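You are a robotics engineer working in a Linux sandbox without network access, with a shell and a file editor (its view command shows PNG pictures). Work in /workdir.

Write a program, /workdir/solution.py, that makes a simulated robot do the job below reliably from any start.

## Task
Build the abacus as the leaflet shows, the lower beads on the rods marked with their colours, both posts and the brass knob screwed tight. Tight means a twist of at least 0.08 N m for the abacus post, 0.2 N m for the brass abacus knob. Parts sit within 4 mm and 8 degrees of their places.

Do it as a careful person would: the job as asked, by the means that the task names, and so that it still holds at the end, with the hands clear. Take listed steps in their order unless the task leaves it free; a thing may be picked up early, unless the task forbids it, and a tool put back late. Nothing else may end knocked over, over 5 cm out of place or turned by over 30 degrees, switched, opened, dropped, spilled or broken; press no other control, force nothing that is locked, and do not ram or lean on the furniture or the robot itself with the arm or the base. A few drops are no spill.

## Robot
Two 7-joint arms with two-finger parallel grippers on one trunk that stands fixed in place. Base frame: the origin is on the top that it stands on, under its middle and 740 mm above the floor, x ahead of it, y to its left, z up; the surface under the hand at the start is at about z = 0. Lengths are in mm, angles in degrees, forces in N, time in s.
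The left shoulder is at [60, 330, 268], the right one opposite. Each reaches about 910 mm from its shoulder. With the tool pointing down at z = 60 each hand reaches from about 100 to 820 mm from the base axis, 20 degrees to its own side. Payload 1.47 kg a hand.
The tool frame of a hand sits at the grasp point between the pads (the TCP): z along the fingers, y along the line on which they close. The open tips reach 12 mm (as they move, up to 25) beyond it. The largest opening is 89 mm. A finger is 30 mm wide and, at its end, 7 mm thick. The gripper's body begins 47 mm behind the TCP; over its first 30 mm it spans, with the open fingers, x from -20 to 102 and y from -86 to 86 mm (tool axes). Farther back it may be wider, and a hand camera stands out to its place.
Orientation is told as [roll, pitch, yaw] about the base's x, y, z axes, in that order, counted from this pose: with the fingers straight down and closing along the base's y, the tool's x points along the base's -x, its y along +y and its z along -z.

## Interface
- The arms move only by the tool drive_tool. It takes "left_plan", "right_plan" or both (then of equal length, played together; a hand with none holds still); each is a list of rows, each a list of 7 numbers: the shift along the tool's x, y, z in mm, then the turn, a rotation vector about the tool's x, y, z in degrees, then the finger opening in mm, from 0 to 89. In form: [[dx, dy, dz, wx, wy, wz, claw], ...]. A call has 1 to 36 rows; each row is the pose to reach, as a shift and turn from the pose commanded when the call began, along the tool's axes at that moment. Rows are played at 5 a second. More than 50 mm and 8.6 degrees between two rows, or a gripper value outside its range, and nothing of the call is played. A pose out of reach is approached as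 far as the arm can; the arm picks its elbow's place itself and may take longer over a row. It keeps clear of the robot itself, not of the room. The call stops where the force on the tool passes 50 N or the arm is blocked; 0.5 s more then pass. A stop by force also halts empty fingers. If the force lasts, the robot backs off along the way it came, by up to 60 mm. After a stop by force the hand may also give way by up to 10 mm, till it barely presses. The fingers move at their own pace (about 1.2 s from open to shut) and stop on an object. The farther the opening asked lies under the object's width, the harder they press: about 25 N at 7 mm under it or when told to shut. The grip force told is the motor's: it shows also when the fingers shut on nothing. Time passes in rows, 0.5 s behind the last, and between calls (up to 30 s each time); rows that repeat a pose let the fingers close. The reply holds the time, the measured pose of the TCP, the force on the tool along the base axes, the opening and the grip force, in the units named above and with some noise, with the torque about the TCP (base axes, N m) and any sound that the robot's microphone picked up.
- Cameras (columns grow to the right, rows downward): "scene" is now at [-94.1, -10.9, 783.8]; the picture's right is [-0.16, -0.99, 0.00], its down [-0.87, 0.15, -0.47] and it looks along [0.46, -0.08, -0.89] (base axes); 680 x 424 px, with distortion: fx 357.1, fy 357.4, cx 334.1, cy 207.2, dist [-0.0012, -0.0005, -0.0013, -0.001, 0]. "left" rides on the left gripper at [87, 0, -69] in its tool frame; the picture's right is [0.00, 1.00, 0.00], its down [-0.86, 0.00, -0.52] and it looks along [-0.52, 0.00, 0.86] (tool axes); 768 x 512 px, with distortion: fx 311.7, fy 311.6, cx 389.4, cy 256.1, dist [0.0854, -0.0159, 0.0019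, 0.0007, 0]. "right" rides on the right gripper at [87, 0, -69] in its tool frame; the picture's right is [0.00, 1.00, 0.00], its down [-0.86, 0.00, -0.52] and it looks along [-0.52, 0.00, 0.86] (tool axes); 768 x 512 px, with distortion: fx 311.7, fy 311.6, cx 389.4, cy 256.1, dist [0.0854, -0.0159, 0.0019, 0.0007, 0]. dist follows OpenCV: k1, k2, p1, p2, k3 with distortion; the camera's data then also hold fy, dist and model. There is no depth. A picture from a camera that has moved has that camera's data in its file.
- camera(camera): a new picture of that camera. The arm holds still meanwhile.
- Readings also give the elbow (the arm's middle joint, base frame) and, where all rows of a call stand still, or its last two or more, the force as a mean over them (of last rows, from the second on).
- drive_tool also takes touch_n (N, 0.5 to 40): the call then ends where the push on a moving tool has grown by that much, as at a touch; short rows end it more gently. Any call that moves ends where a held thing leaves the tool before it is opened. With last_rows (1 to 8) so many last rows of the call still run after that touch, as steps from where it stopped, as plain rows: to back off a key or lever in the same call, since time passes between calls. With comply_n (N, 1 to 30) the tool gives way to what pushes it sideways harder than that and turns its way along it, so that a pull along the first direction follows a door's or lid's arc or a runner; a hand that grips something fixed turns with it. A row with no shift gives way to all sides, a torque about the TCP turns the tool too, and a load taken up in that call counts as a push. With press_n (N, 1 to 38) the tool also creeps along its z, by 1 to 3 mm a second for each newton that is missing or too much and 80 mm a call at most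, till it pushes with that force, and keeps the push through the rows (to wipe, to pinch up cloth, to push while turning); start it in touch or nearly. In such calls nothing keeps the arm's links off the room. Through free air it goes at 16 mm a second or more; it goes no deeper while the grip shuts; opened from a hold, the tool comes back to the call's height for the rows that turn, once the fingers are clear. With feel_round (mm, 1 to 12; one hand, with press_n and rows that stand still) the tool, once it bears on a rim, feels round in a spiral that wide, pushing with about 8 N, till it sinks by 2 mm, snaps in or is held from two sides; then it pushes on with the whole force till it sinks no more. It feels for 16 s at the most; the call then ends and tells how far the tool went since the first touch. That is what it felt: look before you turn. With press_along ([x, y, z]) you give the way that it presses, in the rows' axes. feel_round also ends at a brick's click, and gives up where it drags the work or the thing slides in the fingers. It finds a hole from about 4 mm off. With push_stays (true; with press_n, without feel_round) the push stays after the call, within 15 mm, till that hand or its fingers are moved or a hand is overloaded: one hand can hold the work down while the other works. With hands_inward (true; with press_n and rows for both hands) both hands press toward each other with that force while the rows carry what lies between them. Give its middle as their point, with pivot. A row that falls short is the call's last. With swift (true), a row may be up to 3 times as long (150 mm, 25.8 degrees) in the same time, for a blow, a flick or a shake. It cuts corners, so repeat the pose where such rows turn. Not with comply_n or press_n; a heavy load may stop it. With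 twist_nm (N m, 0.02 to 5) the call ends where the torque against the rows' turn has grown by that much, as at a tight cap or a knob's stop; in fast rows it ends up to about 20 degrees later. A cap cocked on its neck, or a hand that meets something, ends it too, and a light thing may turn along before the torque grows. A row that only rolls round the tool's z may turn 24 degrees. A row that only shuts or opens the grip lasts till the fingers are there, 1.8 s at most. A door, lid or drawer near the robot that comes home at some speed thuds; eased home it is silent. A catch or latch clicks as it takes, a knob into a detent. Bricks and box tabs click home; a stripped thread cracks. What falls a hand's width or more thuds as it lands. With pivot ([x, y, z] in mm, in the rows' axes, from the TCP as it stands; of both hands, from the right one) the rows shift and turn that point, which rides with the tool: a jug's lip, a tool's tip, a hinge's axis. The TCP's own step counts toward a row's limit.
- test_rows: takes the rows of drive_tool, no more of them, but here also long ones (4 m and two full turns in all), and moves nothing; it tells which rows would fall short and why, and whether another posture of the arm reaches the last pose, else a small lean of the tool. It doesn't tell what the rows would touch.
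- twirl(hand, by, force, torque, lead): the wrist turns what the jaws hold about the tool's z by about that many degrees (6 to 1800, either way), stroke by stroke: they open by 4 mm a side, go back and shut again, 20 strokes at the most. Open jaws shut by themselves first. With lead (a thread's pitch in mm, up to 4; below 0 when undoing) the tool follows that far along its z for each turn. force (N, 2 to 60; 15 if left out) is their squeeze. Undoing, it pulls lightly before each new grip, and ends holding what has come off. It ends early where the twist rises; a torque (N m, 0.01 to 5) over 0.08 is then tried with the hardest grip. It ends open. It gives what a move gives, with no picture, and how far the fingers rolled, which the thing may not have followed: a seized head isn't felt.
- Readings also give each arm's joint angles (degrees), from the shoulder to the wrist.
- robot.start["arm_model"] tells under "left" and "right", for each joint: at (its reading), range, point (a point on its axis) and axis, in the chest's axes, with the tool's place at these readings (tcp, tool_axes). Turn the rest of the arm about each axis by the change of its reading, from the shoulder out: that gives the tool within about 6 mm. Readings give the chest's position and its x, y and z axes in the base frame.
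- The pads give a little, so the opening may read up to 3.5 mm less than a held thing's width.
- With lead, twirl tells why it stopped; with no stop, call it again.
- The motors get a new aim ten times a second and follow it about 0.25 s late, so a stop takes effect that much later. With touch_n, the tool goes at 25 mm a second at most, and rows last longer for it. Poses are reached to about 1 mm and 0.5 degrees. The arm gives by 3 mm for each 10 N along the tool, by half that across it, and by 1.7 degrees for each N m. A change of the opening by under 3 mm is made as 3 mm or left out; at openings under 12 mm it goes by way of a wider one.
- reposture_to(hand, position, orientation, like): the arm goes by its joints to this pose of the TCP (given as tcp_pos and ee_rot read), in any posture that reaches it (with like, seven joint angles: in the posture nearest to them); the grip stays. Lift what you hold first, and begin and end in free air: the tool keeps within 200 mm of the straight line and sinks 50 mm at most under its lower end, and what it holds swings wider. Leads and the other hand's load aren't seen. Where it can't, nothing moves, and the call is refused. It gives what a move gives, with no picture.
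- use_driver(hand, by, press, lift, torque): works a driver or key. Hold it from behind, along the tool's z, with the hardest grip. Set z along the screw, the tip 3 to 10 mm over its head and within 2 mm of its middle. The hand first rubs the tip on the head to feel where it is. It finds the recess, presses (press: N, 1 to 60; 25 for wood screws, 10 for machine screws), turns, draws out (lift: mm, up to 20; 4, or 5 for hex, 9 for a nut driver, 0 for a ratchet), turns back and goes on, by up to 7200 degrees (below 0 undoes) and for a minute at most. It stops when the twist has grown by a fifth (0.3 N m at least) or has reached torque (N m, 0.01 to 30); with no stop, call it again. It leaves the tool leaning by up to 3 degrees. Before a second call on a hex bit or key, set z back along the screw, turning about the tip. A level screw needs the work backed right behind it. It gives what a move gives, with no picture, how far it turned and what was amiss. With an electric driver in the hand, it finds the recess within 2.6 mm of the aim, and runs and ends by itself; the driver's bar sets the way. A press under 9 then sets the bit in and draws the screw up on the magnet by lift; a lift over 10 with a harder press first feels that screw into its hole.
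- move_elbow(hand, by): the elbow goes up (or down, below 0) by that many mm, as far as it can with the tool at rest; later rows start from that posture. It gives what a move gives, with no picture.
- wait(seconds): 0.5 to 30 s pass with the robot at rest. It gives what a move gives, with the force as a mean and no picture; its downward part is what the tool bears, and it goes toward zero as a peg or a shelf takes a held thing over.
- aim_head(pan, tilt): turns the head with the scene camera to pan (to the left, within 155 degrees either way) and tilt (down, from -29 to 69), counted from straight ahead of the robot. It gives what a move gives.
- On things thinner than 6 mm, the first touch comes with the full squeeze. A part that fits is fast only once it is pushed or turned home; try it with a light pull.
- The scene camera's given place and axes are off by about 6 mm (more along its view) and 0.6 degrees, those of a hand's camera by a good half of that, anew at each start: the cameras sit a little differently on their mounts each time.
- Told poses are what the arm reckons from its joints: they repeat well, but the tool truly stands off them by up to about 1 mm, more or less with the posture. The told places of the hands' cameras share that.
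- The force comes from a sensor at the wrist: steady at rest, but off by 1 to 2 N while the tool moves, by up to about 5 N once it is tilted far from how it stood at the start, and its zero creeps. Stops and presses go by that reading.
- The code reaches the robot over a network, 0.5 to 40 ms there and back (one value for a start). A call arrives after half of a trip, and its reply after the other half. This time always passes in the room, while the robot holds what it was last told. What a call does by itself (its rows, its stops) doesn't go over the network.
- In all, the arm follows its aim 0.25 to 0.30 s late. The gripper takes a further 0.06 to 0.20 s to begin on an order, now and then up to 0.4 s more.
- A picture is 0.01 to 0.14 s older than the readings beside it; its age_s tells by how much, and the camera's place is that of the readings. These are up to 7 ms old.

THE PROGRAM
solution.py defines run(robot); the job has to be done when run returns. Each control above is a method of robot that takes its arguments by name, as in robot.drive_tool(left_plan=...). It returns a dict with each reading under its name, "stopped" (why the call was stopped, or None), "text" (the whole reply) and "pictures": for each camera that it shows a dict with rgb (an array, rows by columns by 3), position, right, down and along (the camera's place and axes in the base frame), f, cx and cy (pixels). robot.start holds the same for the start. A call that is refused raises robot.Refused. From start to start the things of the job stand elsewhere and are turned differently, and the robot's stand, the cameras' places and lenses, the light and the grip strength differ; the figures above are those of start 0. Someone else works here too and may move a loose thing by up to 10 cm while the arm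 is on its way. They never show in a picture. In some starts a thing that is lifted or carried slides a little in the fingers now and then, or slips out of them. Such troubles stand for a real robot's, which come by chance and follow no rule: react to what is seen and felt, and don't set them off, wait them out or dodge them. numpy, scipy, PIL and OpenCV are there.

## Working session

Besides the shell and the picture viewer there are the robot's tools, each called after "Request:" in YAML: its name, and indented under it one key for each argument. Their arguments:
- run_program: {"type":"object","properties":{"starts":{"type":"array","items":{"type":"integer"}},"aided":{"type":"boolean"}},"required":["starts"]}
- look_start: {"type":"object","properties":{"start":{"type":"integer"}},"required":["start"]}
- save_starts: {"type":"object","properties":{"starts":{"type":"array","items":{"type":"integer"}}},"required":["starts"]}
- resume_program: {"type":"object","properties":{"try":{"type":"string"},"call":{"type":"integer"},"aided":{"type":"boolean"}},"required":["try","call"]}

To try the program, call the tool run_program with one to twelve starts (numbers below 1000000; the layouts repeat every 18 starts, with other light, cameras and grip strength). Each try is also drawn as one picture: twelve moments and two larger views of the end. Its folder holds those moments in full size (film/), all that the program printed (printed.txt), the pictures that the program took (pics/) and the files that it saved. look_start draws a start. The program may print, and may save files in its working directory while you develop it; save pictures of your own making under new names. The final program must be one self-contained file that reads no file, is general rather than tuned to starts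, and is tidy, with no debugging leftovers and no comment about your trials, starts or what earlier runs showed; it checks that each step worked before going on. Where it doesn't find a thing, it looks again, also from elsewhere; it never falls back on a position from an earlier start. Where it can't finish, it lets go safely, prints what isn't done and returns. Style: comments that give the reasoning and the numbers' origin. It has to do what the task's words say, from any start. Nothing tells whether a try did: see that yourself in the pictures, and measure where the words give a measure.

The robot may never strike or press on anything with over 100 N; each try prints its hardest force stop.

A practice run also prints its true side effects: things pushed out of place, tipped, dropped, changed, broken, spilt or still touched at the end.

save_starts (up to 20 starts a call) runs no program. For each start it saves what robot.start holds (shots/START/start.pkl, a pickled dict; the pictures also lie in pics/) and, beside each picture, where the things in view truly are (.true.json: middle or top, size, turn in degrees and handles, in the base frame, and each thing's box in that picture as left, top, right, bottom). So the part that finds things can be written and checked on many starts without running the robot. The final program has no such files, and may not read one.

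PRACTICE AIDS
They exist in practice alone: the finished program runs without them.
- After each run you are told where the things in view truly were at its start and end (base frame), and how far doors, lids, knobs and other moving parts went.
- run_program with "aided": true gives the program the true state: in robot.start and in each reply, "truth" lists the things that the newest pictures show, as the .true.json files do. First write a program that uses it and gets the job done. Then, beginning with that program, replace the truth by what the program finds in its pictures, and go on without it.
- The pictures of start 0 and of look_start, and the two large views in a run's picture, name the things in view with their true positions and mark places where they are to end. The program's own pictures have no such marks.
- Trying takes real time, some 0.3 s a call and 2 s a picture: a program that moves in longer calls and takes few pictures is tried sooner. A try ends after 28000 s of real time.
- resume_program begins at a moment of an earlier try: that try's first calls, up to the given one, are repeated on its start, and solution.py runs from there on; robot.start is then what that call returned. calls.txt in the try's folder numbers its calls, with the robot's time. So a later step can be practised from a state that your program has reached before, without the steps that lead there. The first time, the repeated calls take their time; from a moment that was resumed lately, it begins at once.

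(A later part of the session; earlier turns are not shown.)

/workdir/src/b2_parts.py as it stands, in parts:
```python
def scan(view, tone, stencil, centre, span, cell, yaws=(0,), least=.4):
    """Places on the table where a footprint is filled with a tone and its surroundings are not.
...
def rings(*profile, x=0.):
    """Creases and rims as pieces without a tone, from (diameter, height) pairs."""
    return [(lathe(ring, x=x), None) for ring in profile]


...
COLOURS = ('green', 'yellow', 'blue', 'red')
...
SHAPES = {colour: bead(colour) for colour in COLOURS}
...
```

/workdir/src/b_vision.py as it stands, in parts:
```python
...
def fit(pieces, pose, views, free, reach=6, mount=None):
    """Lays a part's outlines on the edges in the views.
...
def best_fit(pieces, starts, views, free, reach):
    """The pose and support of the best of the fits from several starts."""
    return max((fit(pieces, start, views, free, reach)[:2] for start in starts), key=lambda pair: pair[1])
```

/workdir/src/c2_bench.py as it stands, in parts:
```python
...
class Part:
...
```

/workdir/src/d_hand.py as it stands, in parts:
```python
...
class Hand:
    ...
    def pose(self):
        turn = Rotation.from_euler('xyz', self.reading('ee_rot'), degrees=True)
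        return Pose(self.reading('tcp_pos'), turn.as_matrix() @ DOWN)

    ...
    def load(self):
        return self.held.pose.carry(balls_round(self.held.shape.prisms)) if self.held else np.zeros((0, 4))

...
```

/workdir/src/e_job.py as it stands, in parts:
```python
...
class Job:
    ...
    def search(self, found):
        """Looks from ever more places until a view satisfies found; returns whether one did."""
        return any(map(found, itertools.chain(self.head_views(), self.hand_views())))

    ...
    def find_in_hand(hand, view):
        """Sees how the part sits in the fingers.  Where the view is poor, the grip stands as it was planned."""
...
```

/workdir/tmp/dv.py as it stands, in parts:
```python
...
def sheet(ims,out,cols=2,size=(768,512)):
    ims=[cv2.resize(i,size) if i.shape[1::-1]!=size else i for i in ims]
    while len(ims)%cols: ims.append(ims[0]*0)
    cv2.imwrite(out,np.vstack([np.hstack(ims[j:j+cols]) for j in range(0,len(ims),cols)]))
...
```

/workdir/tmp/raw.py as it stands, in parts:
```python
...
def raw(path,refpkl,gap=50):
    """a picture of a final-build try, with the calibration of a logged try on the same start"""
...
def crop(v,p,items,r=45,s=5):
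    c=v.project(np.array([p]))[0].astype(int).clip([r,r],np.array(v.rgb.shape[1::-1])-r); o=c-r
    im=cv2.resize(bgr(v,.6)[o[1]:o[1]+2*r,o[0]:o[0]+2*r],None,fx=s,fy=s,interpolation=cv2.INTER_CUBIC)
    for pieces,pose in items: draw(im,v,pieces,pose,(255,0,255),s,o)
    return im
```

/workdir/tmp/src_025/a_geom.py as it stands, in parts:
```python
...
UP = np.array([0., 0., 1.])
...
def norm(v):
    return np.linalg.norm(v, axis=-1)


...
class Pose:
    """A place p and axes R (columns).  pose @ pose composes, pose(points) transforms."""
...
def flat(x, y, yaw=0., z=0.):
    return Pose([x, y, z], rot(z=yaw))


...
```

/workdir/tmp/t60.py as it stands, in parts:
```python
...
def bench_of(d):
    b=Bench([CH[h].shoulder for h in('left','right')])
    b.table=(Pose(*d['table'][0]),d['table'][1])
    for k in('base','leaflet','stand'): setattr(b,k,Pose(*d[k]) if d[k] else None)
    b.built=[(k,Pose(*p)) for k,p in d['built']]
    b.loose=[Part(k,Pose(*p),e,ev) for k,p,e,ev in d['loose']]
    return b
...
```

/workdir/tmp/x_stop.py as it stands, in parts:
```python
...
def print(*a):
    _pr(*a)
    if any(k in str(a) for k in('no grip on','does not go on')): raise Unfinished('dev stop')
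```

```bash
cd /workdir; sed -n 321,620p src/e_job.py; cat dev/logwrap.py; cat tmp/x_drop.py tmp/x_stop.py tmp/raw.py tmp/dv.py tmp/t60.py
```

```text
        hand.set_claw(hand.held.shape.width + 9)
        hand.held = None
        hand.leave()

    # ---- mounting

    def placing(self, hand, kind, seat, held):
        """The best way down to a seat, for a part that has this pose in the tool's axes."""
        # Fingers close across the row, clear of the neighbours.  Screwed parts stand higher, and
        # are seen best from before the row.  The camera should be on the side of the labels.
        bottom, screwed = FITTINGS[kind].bottom + 6, kind in THREADS
        yaws = np.add.outer([0, 180], [0] if kind in BARS else [-34, -17, 0, 17, 34]).ravel() + 90 * screwed
        goals = [self.bench.base @ flat(seat.p[0], 0, yaw, bottom) @ held.inv() for yaw in yaws]
        length = max(30 * int(np.ceil((ABOVE_RODS - bottom) / 30)), 30)
        ways = hand.approaches(goals, -6 * np.sin(np.radians(yaws)), hand_balls(SHAPES[kind].width + 9),
                               self.bench.obstacles(), min(length, 120), length)
        return cheapest(way for way in ways if not screwed or hand.roll(way.q) < 30)    # room for the first turn

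    @staticmethod
    def find_in_hand(hand, view):
        """Sees how the part sits in the fingers.  Where the view is poor, the grip stands as it was planned."""
        part = hand.held
        post = part.kind == 'post'      # the fingers hide most of it
        lines, free = POST_LINES if post else part.shape.lines, [3, .3 if post else 1, 3, 0, 1, 0]
        pose, support = part.shape.fit(hand.pose @ part.pose, [view], [.4, .3, .7, 0, .05, 0] if post else free, 14)
        if support < .4:
            pose = hand.pose @ part.pose
        # Between flat pads it can only have slid along them or swung about the closing line.
        slips = [Pose([x, 0, z]) for x, z in itertools.product(np.linspace(-7.5, 7.5, 7), repeat=2)]
        slips += [Pose(R=rot(y=angle)) for angle in (-8, -4, 4, 8)]

        # That moves it up or down in the picture, so the edges that run across count most.
        def rating(pose):
            return (fit(lines, pose, [view], np.zeros(6), 2)[1] + view.level_support(lines, pose)) / 2
        slipped = max((fit(lines, hand.pose @ slip @ part.pose, [view], free, 5)[0] for slip in slips), key=rating)
        if not slipped.near(pose, 1.5, 1.5) and rating(slipped) > max(.35, rating(pose) + .13):
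            pose = slipped
        part.pose = hand.pose.inv() @ pose

    def measure(self, hand, confirmed):
        """Looks at the held part and at the base; returns whether the base kept its place.

        confirmed: other views have just found the base, so this one need not.
        """
        view, before = self.rig.picture(hand), self.bench.base
        if not hand.holds():
            raise Setback(f'the {hand.held.kind} part has left the fingers')
        self.find_in_hand(hand, view)
        if not (self.bench.find_base(hand.past_load(view)) or confirmed):
            self.look_for_base()
            return False
        return before.near(self.bench.base, 10, 8)

    def aim(self, hand, kind, seat):
        """Brings the held part over its seat and measures; returns its yaw in the base's axes."""
        for attempt in range(4):
            way = self.placing(hand, kind, seat, hand.held.upright)
            if way is None:
                raise Setback(f'no way down to the seat of the {kind} part')
            yaw = (self.bench.base.inv() @ way.goal @ hand.held.upright).yaw
            stations = [backed(way.goal, way.length)]
            if kind == 'post':          # once more from lower down, where it still shows against the table
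                stations.append(backed(way.goal, 105))
            elif kind in BARS:          # it hides the base from the camera unless held aside
                across = self.bench.base.R[:, 1] * (-1) ** attempt
                aside = [stations[0].moved(across * y) for y in (-130, 130, -100, 100, -70, 70)]
                stations = [hand.first_clear(aside, way.q) or stations[0]]
            for station in stations:
                hand.go(station, way.q)
                hand.exit = stations[0]
                if not self.measure(hand, confirmed=attempt > 1):
                    break
            else:
                return yaw
        raise Setback('the base keeps moving')

    @staticmethod
    def ease_down(hand, unloaded):
        """Frees a bar that has caught on a shoulder of a rod or a post; returns whether it is on.

        It has 1 of play above the shoulder and .5 below.  It steps the way that it is pushed, or else feels round.
        """
        fitting = FITTINGS[hand.held.kind]
        for angle in range(0, 1400, 140):
            push = (hand.reading('force') - unloaded) * [1, 1, 0]
            hand.line(hand.order.moved(2.5 * UP))
            hand.line(hand.order.moved(.8 * (push / norm(push) if norm(push) > .3 else rot(z=angle)[0])))
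            hand.feel(hand.order.moved((fitting.bottom - hand.underside()) * UP), step=2.5)
            if hand.underside() < fitting.home:
                return True
        return False

    def feel_height(self, hand, seat, yaw):
        """Pictures tell a post's height in the fingers only to 3 mm, so it is felt, on the strip beside the hole."""
        hand.line(self.bench.base @ flat(1.1 * seat.p[0], 0, yaw, STRIP_TOP + 12) @ hand.held.upright.inv())
        if not (hand.feel(hand.order.moved(-22 * UP), step=2.5) and hand.holds()):
            raise Setback('the post does not meet the base')
        hand.held.pose = hand.held.pose.moved((STRIP_TOP - hand.underside()) * UP @ hand.pose.R)
        hand.line(hand.order.moved(10 * UP))

    def insert(self, hand, kind, seat, yaw):
        """Lowers the part until it is on.  What meets a rim is tried a little aside."""
        meet, home, bottom, play = FITTINGS[kind]
        if kind == 'post':
            self.feel_height(hand, seat, yaw)
        held = hand.held.upright
        if kind in BARS:        # it comes from aside, level over the rods
            hand.line(self.bench.base @ flat(seat.p[0], 0, yaw, ABOVE_RODS + 4) @ held.inv())
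        for shift in play * SEARCH[:5 if kind in COLOURS else None]:
            aim = self.bench.base @ flat(seat.p[0], 0, yaw) @ flat(*shift)
            hand.line(aim.moved((meet + 10) * UP) @ held.inv())
            unloaded = hand.reading('force')
            for height in (meet + 4, bottom):       # the wrist's slight tilt, as measured, is made up for
                if hand.feel(Pose(aim(height * UP) - hand.pose.R @ held.p, hand.order.R),
                             step=4 if kind in COLOURS + ('beam',) else 2.5, touch=10 if kind in COLOURS else 5):
                    break
            if not hand.holds():
                raise Setback(f'the {kind} part has left the fingers')
            if hand.underside() < home:
                return
            if kind in BARS and hand.underside() < meet - 6 and self.ease_down(hand, unloaded):
                return
            hand.line(hand.order.moved(2.5 * UP))
            if kind in THREADS and hand.reading('force')[2] < unloaded[2] - 2:      # its thread has taken hold
                return hand.line(hand.order.moved(-2.5 * UP))
            hand.line(hand.order.moved((meet + 10 - hand.underside()) * UP))
        raise Setback(f'the {kind} part does not go on')

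    def straddle(self, hand, kind, seat, roll):
        """Rolls the open fingers round a started part and centres them on its axis."""
        hand.roll_to(roll)
        axis = flat(*self.bench.base(seat.p)[:2], hand.pose.yaw + 180, seat.p[2] + 2)
        hand.line(axis @ grip_pose(kind))

    def clinch(self, hand, kind, seat):
        """The last strokes; returns whether one of them met the full twist.

        The pads would slip on a post's neck, so the tips take its shaft: from across the row,
        with the camera turned away from the rods as far as the wrist allows.
        """
        depth, roll = 0, 0
        if kind == 'post':
            outward = self.bench.base.yaw + 180 * (seat.p[0] < 0)
            depth, roll = SHAFT_DEPTH, (hand.roll(hand.q) + hand.pose.yaw - outward + 180) % 360 - 180
            roll, hand.claw = np.clip(roll, -145, 145), 25
        self.straddle(hand, kind, seat, roll)
        above, tight = hand.order, False
        if not (depth and hand.feel(backed(above, -depth), step=3)):
            for twist in THREADS[kind].twists:
                hand.roll_to(roll - 15)
                tight = hand.wrench(30, twist)
                if tight:
                    break
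        hand.line(Pose(above.p, hand.order.R))
        return tight

    def tighten(self, hand, kind, seat):
        """Runs the thread (pitch 1) down with a light grip.  A stop that comes too early is not forced."""
        turned, turn = 120, THREADS[kind].turn
        for _ in range(turn // 220 + 6):
            self.straddle(hand, kind, seat, -110)       # nearer to the wrist's stops the elbow would swing aside
            stuck = hand.twirl(by=220, torque=.06, lead=1)
            turned += self.rig.readings['fingers rolled']
            if turned > turn * (.7 if stuck else 1.15) and self.clinch(hand, kind, seat):
                return hand.leave()
        raise Setback(f'the {kind} does not get tight')

    def unscrew(self, hand, kind, seat):
        """Takes a started part off its seat again, and holds it."""
        with contextlib.suppress(Setback):
            hand.line(backed(hand.pose, max(seat.p[2] + SHAPES[kind].hold - hand.pose.p[2], 0)))
            for _ in range(THREADS[kind].turn // 220 + 6):
                self.straddle(hand, kind, seat, 110)
                if 'come off' in hand.twirl(by=-220, force=60, lead=-1):
                    hand.claw, hand.held = 0, ready_held(kind)
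                    return
        raise Unfinished(f'the {kind} neither gets tight nor comes off')

    def screw(self, hand, kind, seat):
        """Starts the thread about the part's own axis, as it sits in the fingers, and turns it tight."""
        sideways = hand.held.kind == 'fallen'       # the hand then has room for a short turn only
        axis = Pose(self.bench.base(seat.p))
        try:
            hand.line(*[axis @ flat(0, 0, -angle, -angle / 240) @ axis.inv() @ hand.order
                        for angle in range(15, 31 if sideways else 121, 15)])
        except Setback as setback:      # the strokes that follow show whether the thread has taken
            print('The first turn was cut short:', setback)
        hand.set_claw(hand.held.shape.width + 8)
        hand.held = None
        if sideways:
            hand.leave()
            way = self.placing(hand, kind, seat, ready_held(kind).pose)
            hand.go(backed(way.goal, way.length), way.q)
            hand.exit = hand.order
            hand.line(backed(way.goal, 45))
            hand.feel(way.goal, step=5)
        try:
            self.tighten(hand, kind, seat)
        except Setback:
            self.unscrew(hand, kind, seat)
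            raise

    def is_seated(self, hand, kind, seat):
        """Whether the part's outline is seen on its seat, better than a bead's height above or below."""
        before = self.bench.base
        for shift in ((0, 0, 0), (-40, 40, -30), (-40, -40, -30), (50, -50, 0)):
            station = hand.first_clear([hand.pose @ Pose(shift)], hand.q)
            if station:
                hand.go(station, hand.q)
            view = self.rig.picture(hand)
            self.bench.find_base(view.behind([(kind, before @ seat)]))
            # The base may have been nudged; or the part hides so much of it that it is misjudged.
            after, self.bench.base = self.bench.base, before
            for base in (before, after):
                there, *beside = (fit(SHAPES[kind].lines, base @ seat.moved(rise * UP), [view],
                                      [.7, .7, 1, 0, 0, .3], 3)[1] for rise in (0, BEAD_HEIGHT, -BEAD_HEIGHT))
                if there > max(.45, max(beside) + .08):
                    self.bench.base = base
                    return True
        return False

    def fetch(self, kind, seat, afresh):
        """Gets a part ready into a hand that can mount it, if need be by way of the table."""
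        able = [hand for hand in self.hands if hand.error < 1 and self.placing(hand, kind, seat, ready_held(kind).pose)]
        if not able:
            raise Unfinished(f'no hand reaches the seat of the {kind} part')
        builders = {kind: able}
        if kind == 'post':
            builders['fallen'] = [x for x in able if self.placing(x, kind, seat, ready_held('fallen').upright)] or able
        hand = next((hand for hand in self.hands if hand.held), None)
        if hand and afresh:
            self.put_down(hand, builders[hand.held.kind])
        for _ in range(3):
            if not (hand and hand.held):
                hand = self.pick(kind, builders)
            held = hand.held
            slid = 25 if kind == 'post' else 12     # so far off a ready grip it can still be mounted
            if hand in builders[held.kind] and held.pose.near(ready_held(held.kind).pose, slid, 12):
                return hand
            self.put_down(hand, builders[held.kind])
        raise Setback(f'no ready grip on the {kind} part')

    def mount(self, kind, seat, afresh):
        hand = self.fetch(kind, seat, afresh)
        self.insert(hand, kind, seat, self.aim(hand, kind, seat))
        if kind in THREADS:
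            return self.screw(hand, kind, seat)
        self.let_go(hand)
        if not self.is_seated(hand, kind, seat):
            raise Setback(f'the {kind} part is not on its seat')

    def recover(self):
        """After a setback: backs out, opens empty fingers and looks at what lies below."""
        for hand in self.hands:
            busy = hand.held or hand.exit
            if hand.held and not hand.holds():
                self.post_lost |= hand.held.kind == 'post'
                hand.set_claw(hand.held.shape.width + 9)
                hand.held = None
            hand.leave()
            if busy and not hand.held:
                self.observe(self.rig.picture(hand))

    def build(self):
        self.survey()
        while self.todo:
            for attempt in range(9):
                try:
                    self.recover()
                    self.mount(*self.todo[0], afresh=attempt % 3 == 2)
                    break
                except Setback as setback:
                    print('Trying again:', setback)
            else:
                raise Unfinished(f'the {self.todo[0][0]} part defies every attempt')
            self.bench.built.append(self.todo.pop(0))
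            self.refused, self.bench.mirages = [], []

    def withdraw(self):
        with contextlib.suppress(Setback):
            for hand in self.hands:
                if hand.holds():
                    self.put_down(hand, [hand])
        for hand in self.hands:
            with contextlib.suppress(Setback):
                hand.travel(PARK)


def run(robot):
    job = Job(robot)
    try:
        job.build()
        print('The abacus is built.')
    except (Unfinished, Setback) as reason:
        left = 'everything' if job.todo is None else ', '.join(kind for kind, _ in job.todo)
        print(f'Stopped: {reason}. Not mounted: {left}.')
    job.withdraw()

# ================= development logging (not part of the final program)
import pickle as _pk, time as _time, traceback as _tb, builtins as _bi, os as _os
np.set_printoptions(suppress=True, precision=1, linewidth=220)
_F = None; _N = [0, 0]; _T0 = _time.time(); _RIG = []
def L(*a):
    global _F
    if _F is None: _F = open('log.txt', 'w')
    _bi.print(f"{_RIG[0].readings['clock']:7.1f}" if _RIG else '', *a, file=_F, flush=True)
def print(*a):
    L('PRINT', *a); _bi.print(round(_RIG[0].readings['clock']) if _RIG else 0, *[str(x)[:110] for x in a])
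def _ps(p): return 'None' if p is None else f"{np.round(p.p,1)}{np.round(Rotation.from_matrix(p.R).as_euler('xyz',degrees=True),1)}"
_call = Rig.call
def _call2(self, control, **kw):
    if not _RIG: _RIG.append(self)
    try: s = _call(self, control, **kw)
    except Refusal as e:
        L('REFUSED', control, kw.get('hand'), np.round(kw.get('like', [0])), e); raise
    r = self.readings
    if control == 'wait': return s
    h = kw.get('hand') or ('left' if 'left_plan' in kw else 'right')
    L(f"  {control[:6]}{'*' if 'touch_n' in kw else ' '} {h[0]} {r[h+'_tcp_pos']} {r[h+'_ee_rot']} g{r[h+'_finger_gap']} F{r[h+'_force']} q{np.round(r[h+'_joint angles']).astype(int).tolist()}",
      {k: r[k] for k in ('heard', 'fingers rolled', 'strokes') if r.get(k)} or '', ('STOP ' + s[:150]) if s else '', f"twist {kw['twist_nm']}" if 'twist_nm' in kw else '',
      ('OFFLIKE ' + str(np.round(kw['like']))) if 'like' in kw and np.abs(np.array(kw['like']) - r[h+'_joint angles']).max() > 20 else '')
    return s
Rig.call = _call2
_pic = Rig.picture
def _pic2(self, hand=None):
    got = {}; cam = self.robot.camera
    class Spy:
        def __getattr__(s, n, r=self.robot):
            if n != 'camera': return getattr(r, n)
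            def f(**k): got.update(cam(**k)); return got
            return f
    real = self.robot; self.robot = Spy()
    try: v = _pic(self, hand)
    finally: self.robot = real
    _N[0] += 1; name = hand.side if hand else 'scene'; b = self.bench; pp = lambda p: None if p is None else (p.p, p.R)
    pic = dict(got['pictures'][name]); pic['png'] = cv2.imencode('.png', pic.pop('rgb'))[1]
    _pk.dump({'pic': pic, 'cam': name, 'read': {k: x for k, x in self.readings.items() if k not in ('pictures', 'truth')}, 'truth': got.get('truth'),
              'mount': pp(hand.mount) if hand else None, 'error': v.error, 'table': (pp(b.table[0]), b.table[1]), 'base': pp(b.base), 'leaflet': pp(b.leaflet), 'stand': pp(b.stand),
              'built': [(k, pp(p)) for k, p in b.built], 'loose': [(x.kind, pp(x.pose), x.error, x.evidence) for x in b.loose],
              'held': (hand.held.kind, pp(hand.held.pose)) if hand and hand.held else None, 'by': _tb.extract_stack()[-2].name}, open(f'p{_N[0]:03d}.pkl', 'wb'))
    L(f'  PIC {_N[0]} {name} {_tb.extract_stack()[-2].name}')
    return v
Rig.picture = _pic2
_fit = fit
def fit(pieces, pose, views, free, reach=6, mount=None):
    r = _fit(pieces, pose, views, free, reach, mount); by = _tb.extract_stack(limit=2)[0].name
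    if by == 'fit': by = _tb.extract_stack(limit=3)[0].name
    if by == '<genexpr>' and _tb.extract_stack(limit=3)[0].name == 'is_seated': L(f'    seatfit {r[1]:.2f}')
    if by in ('calibrate', 'sight'): L(f'    fit {by} sup {r[1]:.2f} step {pose.step_to(r[0])}', r[2] if mount else '')
    return r
def _trace(cls, name, show):
    f = getattr(cls, name)
    def g(self, *a, **k):
        t = _time.process_time()
        r = f(self, *a, **k); L(f'{name}:', show(self, a, r), f'({_time.process_time()-t:.1f}s)'); return r
    setattr(cls, name, g)
_trace(Bench, 'find_room', lambda s, a, r: f'{r} {_ps(s.table[0])} {_ps(s.leaflet)}')
_trace(Bench, 'find_base', lambda s, a, r: f'{r} {_ps(s.base)}')
_trace(Bench, 'fit_base', lambda s, a, r: f'{r[1]:.2f}')
_trace(Bench, 'observe', lambda s, a, r: f'{len(r)} shown of {len(s.loose)}')
_trace(Job, 'survey', lambda s, a, r: [(x.kind, *np.round(x.pose.p[:2]).astype(int).tolist(), round(float(x.evidence), 1)) for x in s.bench.loose])
_trace(Job, 'best_grip', lambda s, a, r: r[0] and f'{r[0].kind} {_ps(r[0].pose)} ev {r[0].evidence:.1f} {r[1].hand.side} cost {r[1].cost:.0f} len {r[1].length} {_ps(Pose(r[1].goal.p, r[1].goal.R @ DOWN))}')
_trace(Job, 'measure', lambda s, a, r: f'{r} held {_ps(Pose(a[0].held.pose.p, a[0].held.pose.R @ DOWN))}')
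_trace(Job, 'insert', lambda s, a, r: f'{a[1]} at {_ps(s.bench.base.inv() @ a[0].pose @ a[0].held.upright)}')
_trace(Job, 'mount', lambda s, a, r: f'DONE {a[0]} {a[1].p} real {_time.time()-_T0:.0f}')
_trace(Job, 'is_seated', lambda s, a, r: r)
_trace(Job, 'clinch', lambda s, a, r: r)
_run = run
def run(robot):
    tr = robot.test_rows
    class Spy:
        def __getattr__(s, n):
            if n != 'test_rows': return getattr(robot, n)
            def f(**k):
                r = tr(**k); L('  test_rows', r['text'][:300]); return r
            return f
    try: _run(Spy())
    except Exception: L(_tb.format_exc()); _bi.print(_tb.format_exc()[-900:])
# dev only: lets the first post go on its way, and stops after the posts
_aim=Job.aim; _dropped=[]
def _aim2(self,hand,kind,seat):
    if kind=='post' and not _dropped:
        _dropped.append(1); rng=np.random.default_rng(int(abs(hand.pose.p[0]*1000)))
        d=(self.bench.base.p-hand.pose.p)*[1,1,0]*rng.uniform(.25,.7)
        hand.line(hand.order.moved(d)); hand.set_claw(30); hand.set_claw(0); raise Setback('DEV DROP')
    return _aim(self,hand,kind,seat)
Job.aim=_aim2
_mount=Job.mount
def _mount2(self,kind,seat,afresh):
    if kind!='post' or self.rig.readings['clock']>620: raise Unfinished('dev stop')
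    return _mount(self,kind,seat,afresh)
Job.mount=_mount2

# dev only: end at the first hopeless setback
_pr=print
def print(*a):
    _pr(*a)
    if any(k in str(a) for k in('no grip on','does not go on')): raise Unfinished('dev stop')
import sys; __name__='x'
exec(open('tmp/t60.py').read())
import json
def raw(path,refpkl,gap=50):
    """a picture of a final-build try, with the calibration of a logged try on the same start"""
    pic=json.load(open(path+'.json')); pic['rgb']=cv2.imread(path+'.png')[:,:,::-1].copy(); side=path.split('_')[-1]
    for f in sorted(glob.glob(refpkl+'/p*.pkl'))[::-1]:
        d=pickle.load(open(f,'rb'))
        if d['cam']==side: break
    ref=load(f); P=lambda p:Pose(p['position'],orthonormal([p[k] for k in('right','down','along')]).T)
    table=(Pose(*d['table'][0]),d['table'][1])
    if side=='scene': v=View(pic,table,np.zeros((1,4))); v.tool=None
    else:
        tool=P(pic)@(ref.tool.inv()@P(d['pic'])).inv()
        v=View(pic,table,tool.carry(hand_balls(gap)[:-len(HAND_BALLS)])+[0,0,0,1.5],tool@Pose(*d['mount']),.5); v.tool=tool
    v.rgb=pic['rgb'].astype(np.float32); v.d=d
    return v
def crop(v,p,items,r=45,s=5):
    c=v.project(np.array([p]))[0].astype(int).clip([r,r],np.array(v.rgb.shape[1::-1])-r); o=c-r
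    im=cv2.resize(bgr(v,.6)[o[1]:o[1]+2*r,o[0]:o[0]+2*r],None,fx=s,fy=s,interpolation=cv2.INTER_CUBIC)
    for pieces,pose in items: draw(im,v,pieces,pose,(255,0,255),s,o)
    return im
import pickle,sys,glob,os,time
for f in ('a_geom','b_vision','b2_parts','c_arm','c2_bench','d_hand','e_job'):
    if os.path.exists(f'/workdir/src/{f}.py'): exec(compile(open(f'/workdir/src/{f}.py').read(),f'/workdir/src/{f}.py','exec'))
np.set_printoptions(suppress=True,precision=2,linewidth=160)
S0=pickle.load(open('/workdir/shots/0/start.pkl','rb'))
CH={h:Chain(S0['arm_model'][h],np.array(S0['chest position'])) for h in('left','right')}
def toolpose(r,h): return Pose(r[h+'_tcp_pos'],Rotation.from_euler('xyz',r[h+'_ee_rot'],degrees=True).as_matrix()@DOWN)
def load(f,table=NEAR_TABLE,mount=None):
    d=pickle.load(open(f,'rb')); r=d['read']
    if 'png' in d['pic']: d['pic']['rgb']=cv2.imdecode(d['pic']['png'],1)
    B=[]; pose=None; err=12.; tool=None
    if 'mount' in d and mount is None and d['mount'] is not None: mount=Pose(*d['mount']); 
    if 'table' in d: table=(Pose(*d['table'][0]),d['table'][1])
    for h in CH:
        t=toolpose(r,h); own=np.linalg.norm(np.array(d['pic']['position'])-t.p)<130
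        hb=hand_balls(r[h+'_finger_gap'])
        if own: hb=hb[:-len(HAND_BALLS)]; pose=t@(mount or MOUNT); err=.5 if mount else 6.; tool=t
        c,rad=CH[h].balls(r[h+'_joint angles'],np.zeros((0,4))); B+= [np.c_[c[0],rad],t.carry(hb)]
    B=np.vstack(B)+[0,0,0,1.5]
    v=View(d['pic'],table,B,pose,d.get('error',err)); v.rgb=d['pic']['rgb'].astype(np.float32); v.tool=tool; v.d=d
    return v
COL={'red':(0,0,255),'green':(0,200,0),'blue':(255,60,0),'yellow':(0,230,255),'white':(255,255,255),'dark':(0,0,0),'table':(110,130,140)}
def classes(v):
    im=sum(v.tones[k][...,None]*np.array(c) for k,c in COL.items()); im=im*(v.free[...,None])+(1-v.free[...,None])*(im*.5+np.array([100,0,100]))
    return im.clip(0,255).astype(np.uint8)
def bgr(v,g=.7): return (255*(v.rgb[:,:,::-1]/255)**g).astype(np.uint8).copy()
def draw(im,v,pieces,pose,col=(255,0,255),s=1,o=(0,0)):
    for vert,t in pieces:
        _,px,n=v.outline(vert,pose)
        for p in px: cv2.circle(im,(int(round((p[0]-o[0]+.5)*s-.5)),int(round((p[1]-o[1]+.5)*s-.5))),0 if s<2 else 1,col,-1)
def sheet(ims,out,cols=2,size=(768,512)):
    ims=[cv2.resize(i,size) if i.shape[1::-1]!=size else i for i in ims]
    while len(ims)%cols: ims.append(ims[0]*0)
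    cv2.imwrite(out,np.vstack([np.hstack(ims[j:j+cols]) for j in range(0,len(ims),cols)]))
LOG=[]
exec(open('tmp/dv.py').read())
def bench_of(d):
    b=Bench([CH[h].shoulder for h in('left','right')])
    b.table=(Pose(*d['table'][0]),d['table'][1])
    for k in('base','leaflet','stand'): setattr(b,k,Pose(*d[k]) if d[k] else None)
    b.built=[(k,Pose(*p)) for k,p in d['built']]
    b.loose=[Part(k,Pose(*p),e,ev) for k,p,e,ev in d['loose']]
    return b
def ps(p): return f"{p.p[0]:.1f},{p.p[1]:.1f},{p.yaw:.1f}"
if __name__=='__main__':
  for a in sys.argv[1:]:
    run,n=a.split(':'); r,k=run.split('/')
    v=load(f'runs/{r}_start{k}/p{int(n):03d}.pkl'); b=bench_of(v.d)
    fb=b.fit_base
    def spy(view,pose,reach):
        r=fb(view,pose,reach); print('   ',ps(pose),'->',ps(r[0]),f'{r[1]:.2f}'); return r
    b.fit_base=spy
    print(a,v.error,'before',ps(b.base) if b.base else None); print('  ',b.find_base(v),ps(b.base))
```

```bash
cd /workdir; cat tmp/t67.py; echo ------; cat tmp/t68.py; echo -----; cat src/c_arm.py | sed -n 1,50p; ls runs | tail -50
```

```text
import sys; __name__='x'
exec(open('tmp/t60.py').read())
import json
ref=load('runs/028_start63/p018.pkl'); mount=Pose(*ref.d['mount']); ims=[]
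class H: pass
for n in(74,78):
    pic=json.load(open(f'runs/027_start63/pics/0{n}_left.json')); pic['rgb']=cv2.imread(f'runs/027_start63/pics/0{n}_left.png')[:,:,::-1].copy()
    told=Pose(pic['position'],orthonormal([pic[k] for k in('right','down','along')]).T)
    rp=ref.d['pic']; rt=Pose(rp['position'],orthonormal([rp[k] for k in('right','down','along')]).T)
    tool=told@(ref.tool.inv()@rt).inv()
    v=View(pic,(Pose(*ref.d['table'][0]),ref.d['table'][1]),tool.carry(hand_balls(10.1)[:-len(HAND_BALLS)])+[0,0,0,1.5],tool@mount,.5); v.rgb=pic['rgb'].astype(np.float32)
    h=H(); h.pose=tool; h.held=ready_held('post') if n==74 else held
    Job.find_in_hand(h,v); held=h.held; print(n,tool.p,held.pose.p)
    for x,z in((0,0),(-2.5,0),(2.5,0),(5,2.5),(7,2.5),(7,0),(-5,-2.5),(-7,2.5),(-7,0)):
        p,s=fit(POST_LINES,tool@Pose([x,0,z])@ready_held('post').pose,[v],[3,.3,3,0,1,0],5)[:2]; print('   ',x,z,(tool.inv()@p).p,f'{s:.2f}',f"{fit(POST_LINES,tool@Pose([x,0,z])@ready_held('post').pose,[v],np.zeros(6),2)[1]:.2f}")
    im=cv2.resize(bgr(v,.5)[170:430,330:450],None,fx=3,fy=3,interpolation=cv2.INTER_CUBIC); ims.append(im.copy())
    draw(im,v,POST_LINES,tool@held.pose,(0,255,0),3,(330,170)); draw(im,v,POST_LINES,tool@ready_held('post').pose,(255,0,255),3,(330,170)); ims.append(im)
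cv2.imwrite('tmp/o.png',np.hstack(ims))
------
import sys; args=sys.argv[2:]; KINDS=sys.argv[1].split(','); __name__='x'
exec(open('tmp/t60.py').read())
import re
gaps=[]
for d in sum((sorted(glob.glob(f'runs/{a}_*')) for a in args),[]):
    L=open(d+'/log.txt').read().split('\n')
    for i,l in enumerate(L):
        m=re.search(r'PIC (\d+) \w+ measure',l)
        if not m: continue
        f=f'{d}/p{int(m[1]):03d}.pkl'; dd=pickle.load(open(f,'rb'))
        if not dd['held'] or dd['held'][0] not in KINDS: continue
        kind=dd['held'][0]; post=kind=='post'; sh=SHAPES[kind]
        j=next((k for k in range(i,len(L)) if 'insert:' in L[k] or 'PRINT' in L[k]),i); stops=sum('STOP' in x for x in L[i:j])
        logged=next(x for x in L[i:] if 'measure:' in x or 'PRINT' in x).split('held')[-1][:19]
        if kind in COLOURS and i%6 and abs(float(re.findall(r'-?\d+\.\d*',logged+' 0. 0. 0.')[2])-26.5)<1.5: continue
        v=load(f); held=Pose(*dd['held'][1]); T=v.tool
        lines,free=POST_LINES if post else sh.lines,[3,.3 if post else 1,3,0,1,0]
        pose,s=sh.fit(T@held,[v],[.4,.3,.7,0,.05,0] if post else free,14)
        if s<.4: pose=T@held
        slips=[Pose([x,0,z]) for x,z in itertools.product(np.linspace(-7.5,7.5,7),repeat=2)]+[Pose(R=rot(y=a)) for a in(-8,-4,4,8)]
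        c=[fit(lines,T@sl@held,[v],free,5)[:2] for sl in slips]
        base=fit(lines,pose,[v],np.zeros(6),2)[1]; lb=v.level_support(lines,pose)
        far=[(p,s,v.level_support(lines,p)) for p,s in c if not p.near(pose,1.5,1.5)]
        if not far: continue
        o=max(far,key=lambda x:x[1]); n=max(far,key=lambda x:x[2])
        gaps.append((o[1]-base,n[2]-lb,lb))
        if o[1]-base>.06 or n[2]-lb>.03: print(d[5:],m[1],kind,'stops',stops,'logged',logged,f'| all {base:.2f}->{o[1]:.2f}',(T.inv()@o[0]).p.round(1),f'| level {lb:.2f}->{n[2]:.2f}',(T.inv()@n[0]).p.round(1))
print(len(gaps),np.percentile(gaps,[5,25,50,75,90],axis=0).T)
-----
# -------------------------------------------------------------------------------------- arms

# Balls (x ahead, y inward, z up from the shoulder, radius) round the links of the upright arm,
# by the joint that they follow.  The link lengths are those of arm_model, the girths from pictures.
LINK_BALLS = {
    1: [(0, 0, 0, 62), (0, 62, 0, 62), (0, 68, 70, 55), (0, 60, 135, 58), (0, 0, 140, 58), (0, 0, 210, 52)],
    2: [(52, 40, 293, 62), (52, -40, 293, 62)],
    3: [(-25, 0, 380, 58), (-25, 0, 450, 52), (-25, 0, 520, 52), (-25, 0, 580, 52)],
    5: [(-25, 25, 635, 50), (-25, -25, 635, 50), (-101, 0, 625, 48), (-101, 0, 670, 44)],
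}
UPPER_ARM = 8           # so many of these balls belong to the upper arm

# Balls in the tool's axes round the gripper's body, the box on its back, its camera and its flange.
HAND_BALLS = np.array(
    [(x, y, -61, 15) for x in (-13, 13) for y in (-38, -13, 13, 38)]
    + [(0, y, z, r) for y in (-22, 22) for z, r in ((-80, 33), (-108, 36), (-135, 39))]
    + [(-42, y, z, 17) for y in (-8, 8) for z in (-93, -112)]
    + [(92, 0, -68, 21), (92, 0, -92, 22), (60, 0, -115, 18), (0, 0, -175, 52)], float)

# The head's mast: foot, neck, plate, and the pole that leans back from the plate.
MAST = [drum(96, 0, 55), drum(70, 55, 100), block(184, 56, 98, 112, x=-18),
        (Pose([-66, 0, 462], rot(y=-8.1)), np.array([22., 22., 362.]), 0.)]
COLUMN = [drum(128, 0, 16), drum(108, 0, 268), block(50, 50, 10, 70, x=-70)]
TRUNK_MARGIN = 3
SHUNNED = [drum(108, 48, 268)]      # the robot itself keeps its hands 28 from this much of a column

PARK = np.array([0., -10, 0, 35, 0, 40, 0])         # upright, out of the other arm's way
LOOKOUT = np.array([0., -25, 0, 85, 0, 120, 0])     # the hand points down from 550 above the table


def tip_reach(gap):
    """How far the finger tips stand beyond the TCP: 25 when nearly shut, 12 when wide open."""
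    return 25 - 13 * (max(gap - 20, 0) / 69) ** 2


def hand_balls(gap):
    """Balls round the hand at this opening: thin tips, pads, the flaring linkage, then the body."""
    tip, y, knuckle = tip_reach(gap), gap / 2, 40 + .37 * gap
    finger = [(x, y + 3.6, tip - z, 3.7) for x in np.linspace(-11.5, 11.5, 5) for z in (3.7, 9)]
    finger += [(x, y + 6.5, tip - z, 7) for x in (-9, 0, 9) for z in (17, 26, 35, 44)]
    finger += [(0, *at, 15) for at in np.linspace((y + 14, tip - 50), (knuckle, -50), 3)]
    return np.vstack([finger, np.array(finger) * [1, -1, 1, 1], HAND_BALLS])


class Chain:
    """The kinematics of one arm, for many postures at once."""

    def __init__(self, model, chest):
        self.limits = np.array(model['range'], float)
        self.points = np.array(model['point']) + chest
023_start9
024_start30
024_start31
024_start32
024_start33
024_start34
024_start35
024_start36
024_start37
024_start38
024_start39
024_start40
024_start44
025_start26
025_start30
025_start32
025_start35
025_start38
025_start42
025_start43
025_start46
026_start47
026_start48
026_start49
026_start50
026_start51
026_start52
026_start53
026_start54
026_start55
026_start56
026_start57
026_start60
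027_start1008
027_start1009
027_start1010
027_start1011
027_start1021
027_start1025
027_start58
027_start59
027_start61
027_start62
027_start63
027_start64
028_start1025
028_start63
028_start64
029_start63
030_start63
```

```bash
cd /workdir; cat > tmp/t70.py <<'E'
import sys; args=sys.argv[2:]; KINDS=sys.argv[1].split(','); __name__='x'
exec(open('tmp/t60.py').read())
import re
class H: pass
n=0
for d in sum((sorted(glob.glob(f'runs/{a}_*')) for a in args),[]):
    if not os.path.exists(d+'/log.txt'): continue
    L=open(d+'/log.txt').read().split('\n')
    for i,l in enumerate(L):
        m=re.search(r'PIC (\d+) \w+ measure',l)
        if not m: continue
        f=f'{d}/p{int(m[1]):03d}.pkl'; dd=pickle.load(open(f,'rb'))
        if not dd['held'] or dd['held'][0] not in KINDS: continue
        kind=dd['held'][0]
        j=next((k for k in range(i,len(L)) if 'insert:' in L[k] or 'PRINT' in L[k]),i); stops=sum('STOP' in x for x in L[i:j])
        logged=next(x for x in L[i:] if 'measure:' in x or 'PRINT' in x)
        if 'held' not in logged: continue
        lp=np.array([float(x) for x in re.findall(r'-?\d+\.\d*',logged.split('held')[-1])[:3]])
        before=np.array(dd['held'][1][0])
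        if kind in COLOURS and i%8 and norm(lp-before)<1.3: continue
        v=load(f); h=H(); h.pose=v.tool; h.held=Part(kind,Pose(*dd['held'][1]))
        Job.find_in_hand(h,v); n+=1
        if norm(h.held.pose.p-lp)>.8 or norm(lp-before)>2: print(d[5:],m[1],kind,'stops',stops,'before',before.round(1),'logged',lp,'now',h.held.pose.p.round(1),'DIFF' if norm(h.held.pose.p-lp)>.8 else '',flush=True)
print(n)
E
(timeout 560 python3 tmp/t70.py post,beam,rail,knob 024 025 026 028 > tmp/a.txt &
timeout 560 python3 tmp/t70.py green,blue,yellow,red 024 026 028 > tmp/b.txt; wait); cat tmp/a.txt tmp/b.txt; python3 tmp/t67.py | grep -v '^  '
```

```text
024_start31 21 post stops 1 before [ -0.3   0.  159.1] logged [ -0.4   0.  161.7] now [ -0.5   0.  162.1] 
024_start39 80 beam stops 0 before [ 0.1  0.  26.2] logged [ 0.   0.1 28.5] now [ 0.   0.1 28.5] 
024_start39 99 rail stops 1 before [-0.5  0.  26.1] logged [-0.7  0.2 30.6] now [-0.7  0.2 30.6] 
025_start35 17 post stops 1 before [  0.2   0.  158.3] logged [ -0.2  -0.  164.8] now [  0.2  -0.1 163.8] DIFF
025_start35 35 knob stops 3 before [ 0.8  0.  26.8] logged [-1.1 -0.3 27.7] now [-1.1 -0.3 27.7] 
026_start55 14 post stops 1 before [  0.    0.  158.4] logged [ -0.4  -0.  160.1] now [  0.    0.1 158.5] DIFF
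026_start57 19 post stops 1 before [  0.2   0.  158.6] logged [  0.2   0.  158.6] now [  0.3   0.1 160.3] DIFF
026_start57 20 post stops 1 before [  0.2   0.  158.6] logged [  0.2   0.2 161.3] now [  0.2   0.2 158.6] DIFF
028_start64 14 post stops 1 before [ -0.3   0.  158.8] logged [  1.1  -0.  161.4] now [  1.1  -0.  161.4] 
238
024_start30 43 yellow stops 0 before [ 0.1 -0.  26.5] logged [ 0.5  0.1 24.3] now [ 0.5  0.1 24.3] 
024_start31 25 green stops 0 before [ 0.4  0.  26.5] logged [ 0.5  0.2 23.3] now [ 0.5  0.2 23.3] 
024_start31 74 blue stops 0 before [-0.3 -0.  27. ] logged [ 0.1  0.2 29.3] now [ 0.1  0.2 29.3] 
024_start31 78 blue stops 0 before [-0.6 -0.  26.7] logged [-0.6  0.1 23.9] now [-0.6  0.1 23.9] 
024_start40 31 green stops 0 before [ 0.8  0.  26.6] logged [-0.1  0.  29.3] now [-0.1  0.  29.3] 
026_start49 96 red stops 0 before [ 0.2  0.  26. ] logged [ 0.3  0.1 21.9] now [ 0.3  0.1 21.9] 
026_start49 107 red stops 0 before [ 0.4  0.  26.9] logged [ 0.9  0.1 24. ] now [ 0.9  0.1 24. ] 
026_start60 38 green stops 0 before [-0.5  0.  26.7] logged [-0.2 -0.1 19.7] now [-0.2 -0.1 19.7] 
026_start60 42 yellow stops 0 before [ 0.3  0.  26.5] logged [ 1.  -0.2 22.9] now [ 1.  -0.2 22.9] 
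026_start60 99 red stops 0 before [ 0.  -0.  26.4] logged [ 0.   0.2 23.2] now [ 0.   0.2 23.2] 
028_start1025 93 red stops 0 before [-0.1  0.  26.4] logged [ 0.1 -0.1 22.4] now [ 0.1 -0.1 22.4] 
70
74 [537.43 389.33 397.32] [ -0.21   0.11 158.81]
78 [537.82 388.86 291.3 ] [ -0.21   0.11 158.81]
```

```bash
cd /workdir; grep -n "knob" runs/028_start63/log.txt | head; ls runs/027_start64/pics | sed -n 1,400p | grep png | awk -F_ '$1>660 && $1<800' | tr '\n' ' '; cat runs/027_start64/printed.txt | head -20; cat runs/027_start1025/printed.txt | head; cat runs/028_start64/printed.txt | head -20; grep -n "PIC" runs/028_start64/log.txt | tail -40 | awk '{print $4,$5,$6}' | tr '\n' ';'
```

```text
73:   51.5 survey: [('knob', 465, 134, 5.0), ('red', 417, 586, 4.4), ('green', 308, 512, 5.7), ('green', 230, 217, 4.8), ('red', 151, 49, 1.6), ('blue', 474, 248, 6.8), ('blue', 525, 53, 3.0), ('green', 328, 173, 3.4), ('green', 544, 211, 5.7), ('yellow', 214, 294, 4.8), ('red', 224, 556, 4.6), ('blue', 396, 200, 6.0), ('yellow', 291, 69, 2.8), ('post', 528, -16, 1.3), ('beam', 521, 612, 2.4), ('rail', 344, -110, 1.0), ('knob', 106, -53, 1.4), ('post', 528, -77, 0.7), ('yellow', 395, -232, 1.2), ('blue', 132, 412, 2.5), ('post', -32, 393, 0.2), ('rail', 552, -170, 0.5), ('beam', 597, 162, 0.8), ('knob', 782, 744, 0.2), ('yellow', 811, 774, 0.2)] (10.0s)
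1025: 1047.2 best_grip: knob [463.8 134.5   0. ][0. 0. 0.] ev 19.3 left cost 3 len 240.0 [463.8 134.5  26.5][  0.   0. 180.] (0.1s)
1030: 1051.2 best_grip: knob [463.8 134.5   0. ][0. 0. 0.] ev 19.9 left cost 3 len 240.0 [463.8 134.5  26.5][   0.    0. -150.] (0.1s)
1035: 1054.5 best_grip: knob [463.5 134.4   0. ][0. 0. 0.] ev 20.3 left cost 2 len 240.0 [463.5 134.4  26.5][   0.    0. -165.] (0.1s)
1066: 1078.8 insert: knob at [  0.6   1.  200.4][-0.   0.2 72.7] (0.0s)
1116: 1256.2 mount: DONE knob [  0.   0. 194.] real 2852 (1.7s)
662_left.png 667_scene.png 670_scene.png 675_left.png 679_left.png 686_left.png 766_left.png 775_left.png 779_left.png 786_left.png Trying again: stopped in row 7 (right hand): the held thing left the tool; the commanded pose is now the measured one
Trying again: the knob part does not go on
Trying again: the knob part does not go on
Trying again: the knob part does not go on
Trying again: the knob part does not go on
Trying again: stopped in row 6 (left hand): the held thing left the tool; the commanded pose is now the measured one
Trying again: the knob part does not go on
Trying again: the knob part does not go on
Trying again: the knob part does not go on
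Stopped: the knob part defies every attempt. Not mounted: knob.
Trying again: stopped (right hand): the held thing left the tool; the commanded pose is now the measured one
Trying again: no grip on a green part
Trying again: no grip on a green part
Trying again: no grip on a green part
Trying again: no grip on a green part
Trying again: no grip on a green part
Trying again: no grip on a green part
Trying again: no grip on a green part
Trying again: no grip on a green part
Trying again: no grip on a green part
597 Trying again: stopped (right hand): the held thing left the tool; the commanded pose is now the measured one
764 Trying again: stopped in row 6 (left hand): the held thing left the tool; the commanded pose is now the measured one
1121 Trying again: no grip on a blue part
1121 Stopped: dev stop. Not mounted: blue, beam, red, red, red, rail, knob.
100 right hand_views;101 right hand_views;102 left hand_views;103 left hand_views;104 left hand_views;105 right hand_views;106 right hand_views;107 right hand_views;108 scene head_views;109 scene head_views;110 right pick;111 scene head_views;112 scene head_views;113 right pick;114 scene head_views;115 scene head_views;116 left hand_views;117 left hand_views;118 left hand_views;119 right hand_views;120 right hand_views;121 right hand_views;122 left hand_views;123 left hand_views;124 left hand_views;125 right hand_views;126 right hand_views;127 right hand_views;128 left hand_views;129 left hand_views;130 left hand_views;131 right hand_views;132 right hand_views;133 right hand_views;134 scene head_views;135 scene head_views;136 right pick;137 scene head_views;138 scene head_views;139 right pick;
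```

```bash
cd /workdir; grep -n "PIC" runs/028_start63/log.txt | tail -4; cat > tmp/t71.py <<'E'
exec(open('tmp/raw.py').read())
ims=[]
import re
L=open('runs/028_start63/log.txt').read()
n=[int(x) for x in re.findall(r'PIC (\d+) \w+ pick',L)][-2:]
for k in n:
    v=load(f'runs/028_start63/p{k:03d}.pkl'); ims.append(crop(v,[463.5,134.4,8],[],40 if k==n[1] else 20,5 if k==n[1] else 10))
for k in(675,679,775,779):
    v=raw(f'runs/027_start64/pics/{k}_left','runs/028_start64',41.5); b=bench_of(v.d)
    c=scan(v,'yellow',SHAPES['knob'].stencil,v.tool.p[:2],(100,100),3,(0,),.3); print(k,v.tool.p,[(round(s,2),p.p) for s,p in c[:2]])
    near=k%10==9; ims.append(crop(v,c[0][1].p+8*UP,[],40 if near else 20,5 if near else 10))
sheet(ims,'tmp/o.png',3,(400,400))
E
python3 tmp/t71.py
```

```text
1014: 1047.2   PIC 107 left is_seated
1028: 1051.2   PIC 108 left pick
1033: 1054.5   PIC 109 left pick
1041: 1064.3   PIC 110 left measure
675 [328.31 -62.77 266.88] [(0.85, array([331.31, -41.77,   0.  ])), (0.44, array([427.31,  33.23,   0.  ]))]
679 [330.01 -45.64  87.03] [(0.7, array([324.01, -48.64,   0.  ])), (0.57, array([393.01,  20.36,   0.  ]))]
775 [298.61 -42.8  266.92] [(0.81, array([298.61, -36.8 ,   0.  ])), (0.46, array([388.61,  17.2 ,   0.  ]))]
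779 [297.31 -42.05  86.67] [(0.84, array([294.31, -42.05,   0.  ]))]
```

View /workdir/tmp/o.png

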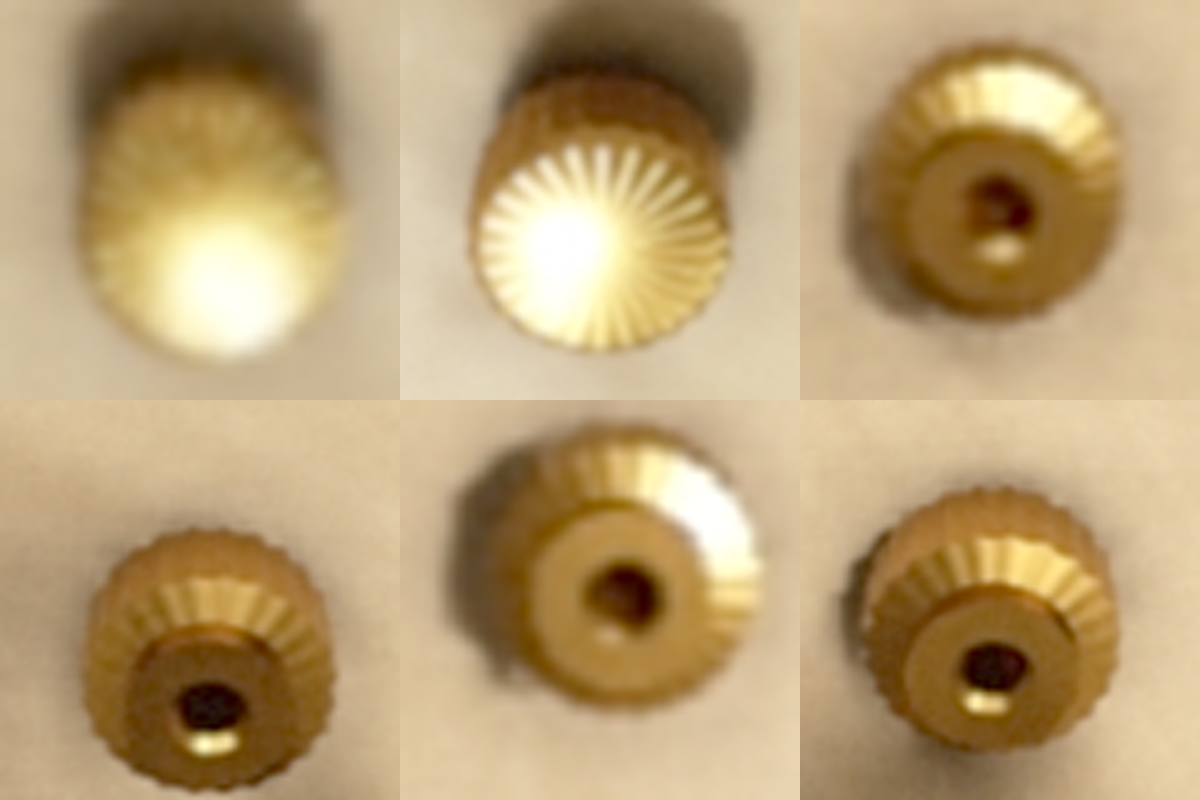

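```bash
cd /workdir; cat > tmp/t72.py <<'E'
exec(open('tmp/raw.py').read())
ims=[]
for ks,c in(((675,679),[329.5,-45.6]),((775,779),[297.3,-42])):
    vs=[raw(f'runs/027_start64/pics/{k}_left','runs/028_start64',41.5) for k in ks]
    res=[]
    for d in np.arange(16,20.1,.5):
        p,s=best_fit(rings((d,0)),[flat(c[0]+x,c[1]+y,0,z) for z in(16,19,22,25) for x in(-2,0,2) for y in(-2,0,2)],vs,[3,3,3,0,0,0],3); res.append((round(s,2),d,p.p))
    res.sort(key=lambda r:-r[0]); print('foot',res[:4]); foot=Pose(res[0][2])
    for name,ds,zs in(('hole',np.arange(6,9,.4),[foot.p[2]]),('ring',np.arange(25,29,.5),np.arange(0,20,1.))):
        r=sorted(((round(fit(rings((d,z)),flat(*foot.p[:2]),vs,[.3,.3,0,0,0,0],2)[1],2),round(d,1),z) for d in ds for z in zs),reverse=True); print(name,[tuple(map(float,x)) for x in r[:14]])
    for v,k in zip(vs,ks):
        near=k%10==9; ims.append(crop(v,foot.p-8*UP,[(rings((res[0][1],0),(7.8,0)),foot),(rings((27.4,3),(27.4,13)),flat(*foot.p[:2]))],40 if near else 20,7 if near else 14))
sheet(ims,'tmp/o.png',2,(560,560))
E
python3 tmp/t72.py
```

```text
foot [(np.float64(0.79), np.float64(20.0), array([330.84, -42.89,  17.03])), (np.float64(0.75), np.float64(19.5), array([330.65, -43.26,  17.7 ])), (np.float64(0.74), np.float64(17.0), array([330.01, -44.65,  13.53])), (np.float64(0.72), np.float64(16.5), array([329.41, -45.07,  14.41]))]
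hole [(0.84, 8.8, 17.02593139965316), (0.81, 8.4, 17.02593139965316), (0.8, 8.0, 17.02593139965316), (0.8, 7.6, 17.02593139965316), (0.64, 7.2, 17.02593139965316), (0.6, 6.8, 17.02593139965316), (0.47, 6.0, 17.02593139965316), (0.44, 6.4, 17.02593139965316)]
ring [(0.8, 28.0, 10.0), (0.79, 27.5, 12.0), (0.78, 28.0, 11.0), (0.78, 27.5, 11.0), (0.78, 27.0, 11.0), (0.77, 27.0, 12.0), (0.76, 28.5, 10.0), (0.76, 27.5, 10.0), (0.74, 27.0, 13.0), (0.73, 26.5, 11.0), (0.72, 26.5, 12.0), (0.71, 28.5, 9.0), (0.71, 26.0, 11.0), (0.7, 28.0, 9.0)]
foot [(np.float64(0.89), np.float64(17.5), array([296.96, -41.28,  18.86])), (np.float64(0.88), np.float64(18.0), array([297.36, -40.43,  17.29])), (np.float64(0.84), np.float64(20.0), array([296.97, -38.71,  15.41])), (np.float64(0.82), np.float64(18.5), array([297.37, -41.21,  19.51]))]
hole [(0.89, 8.0, 18.8581242016851), (0.88, 8.8, 18.8581242016851), (0.88, 8.4, 18.8581242016851), (0.84, 7.6, 18.8581242016851), (0.84, 6.4, 18.8581242016851), (0.76, 7.2, 18.8581242016851), (0.74, 6.0, 18.8581242016851), (0.72, 6.8, 18.8581242016851)]
ring [(0.9, 27.0, 14.0), (0.9, 27.0, 12.0), (0.89, 26.5, 13.0), (0.89, 26.5, 12.0), (0.87, 26.5, 14.0), (0.86, 27.5, 12.0), (0.86, 27.0, 15.0), (0.86, 27.0, 13.0), (0.85, 27.5, 13.0), (0.85, 26.5, 15.0), (0.84, 27.5, 14.0), (0.83, 26.0, 13.0), (0.82, 26.0, 14.0), (0.79, 28.0, 13.0)]
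```

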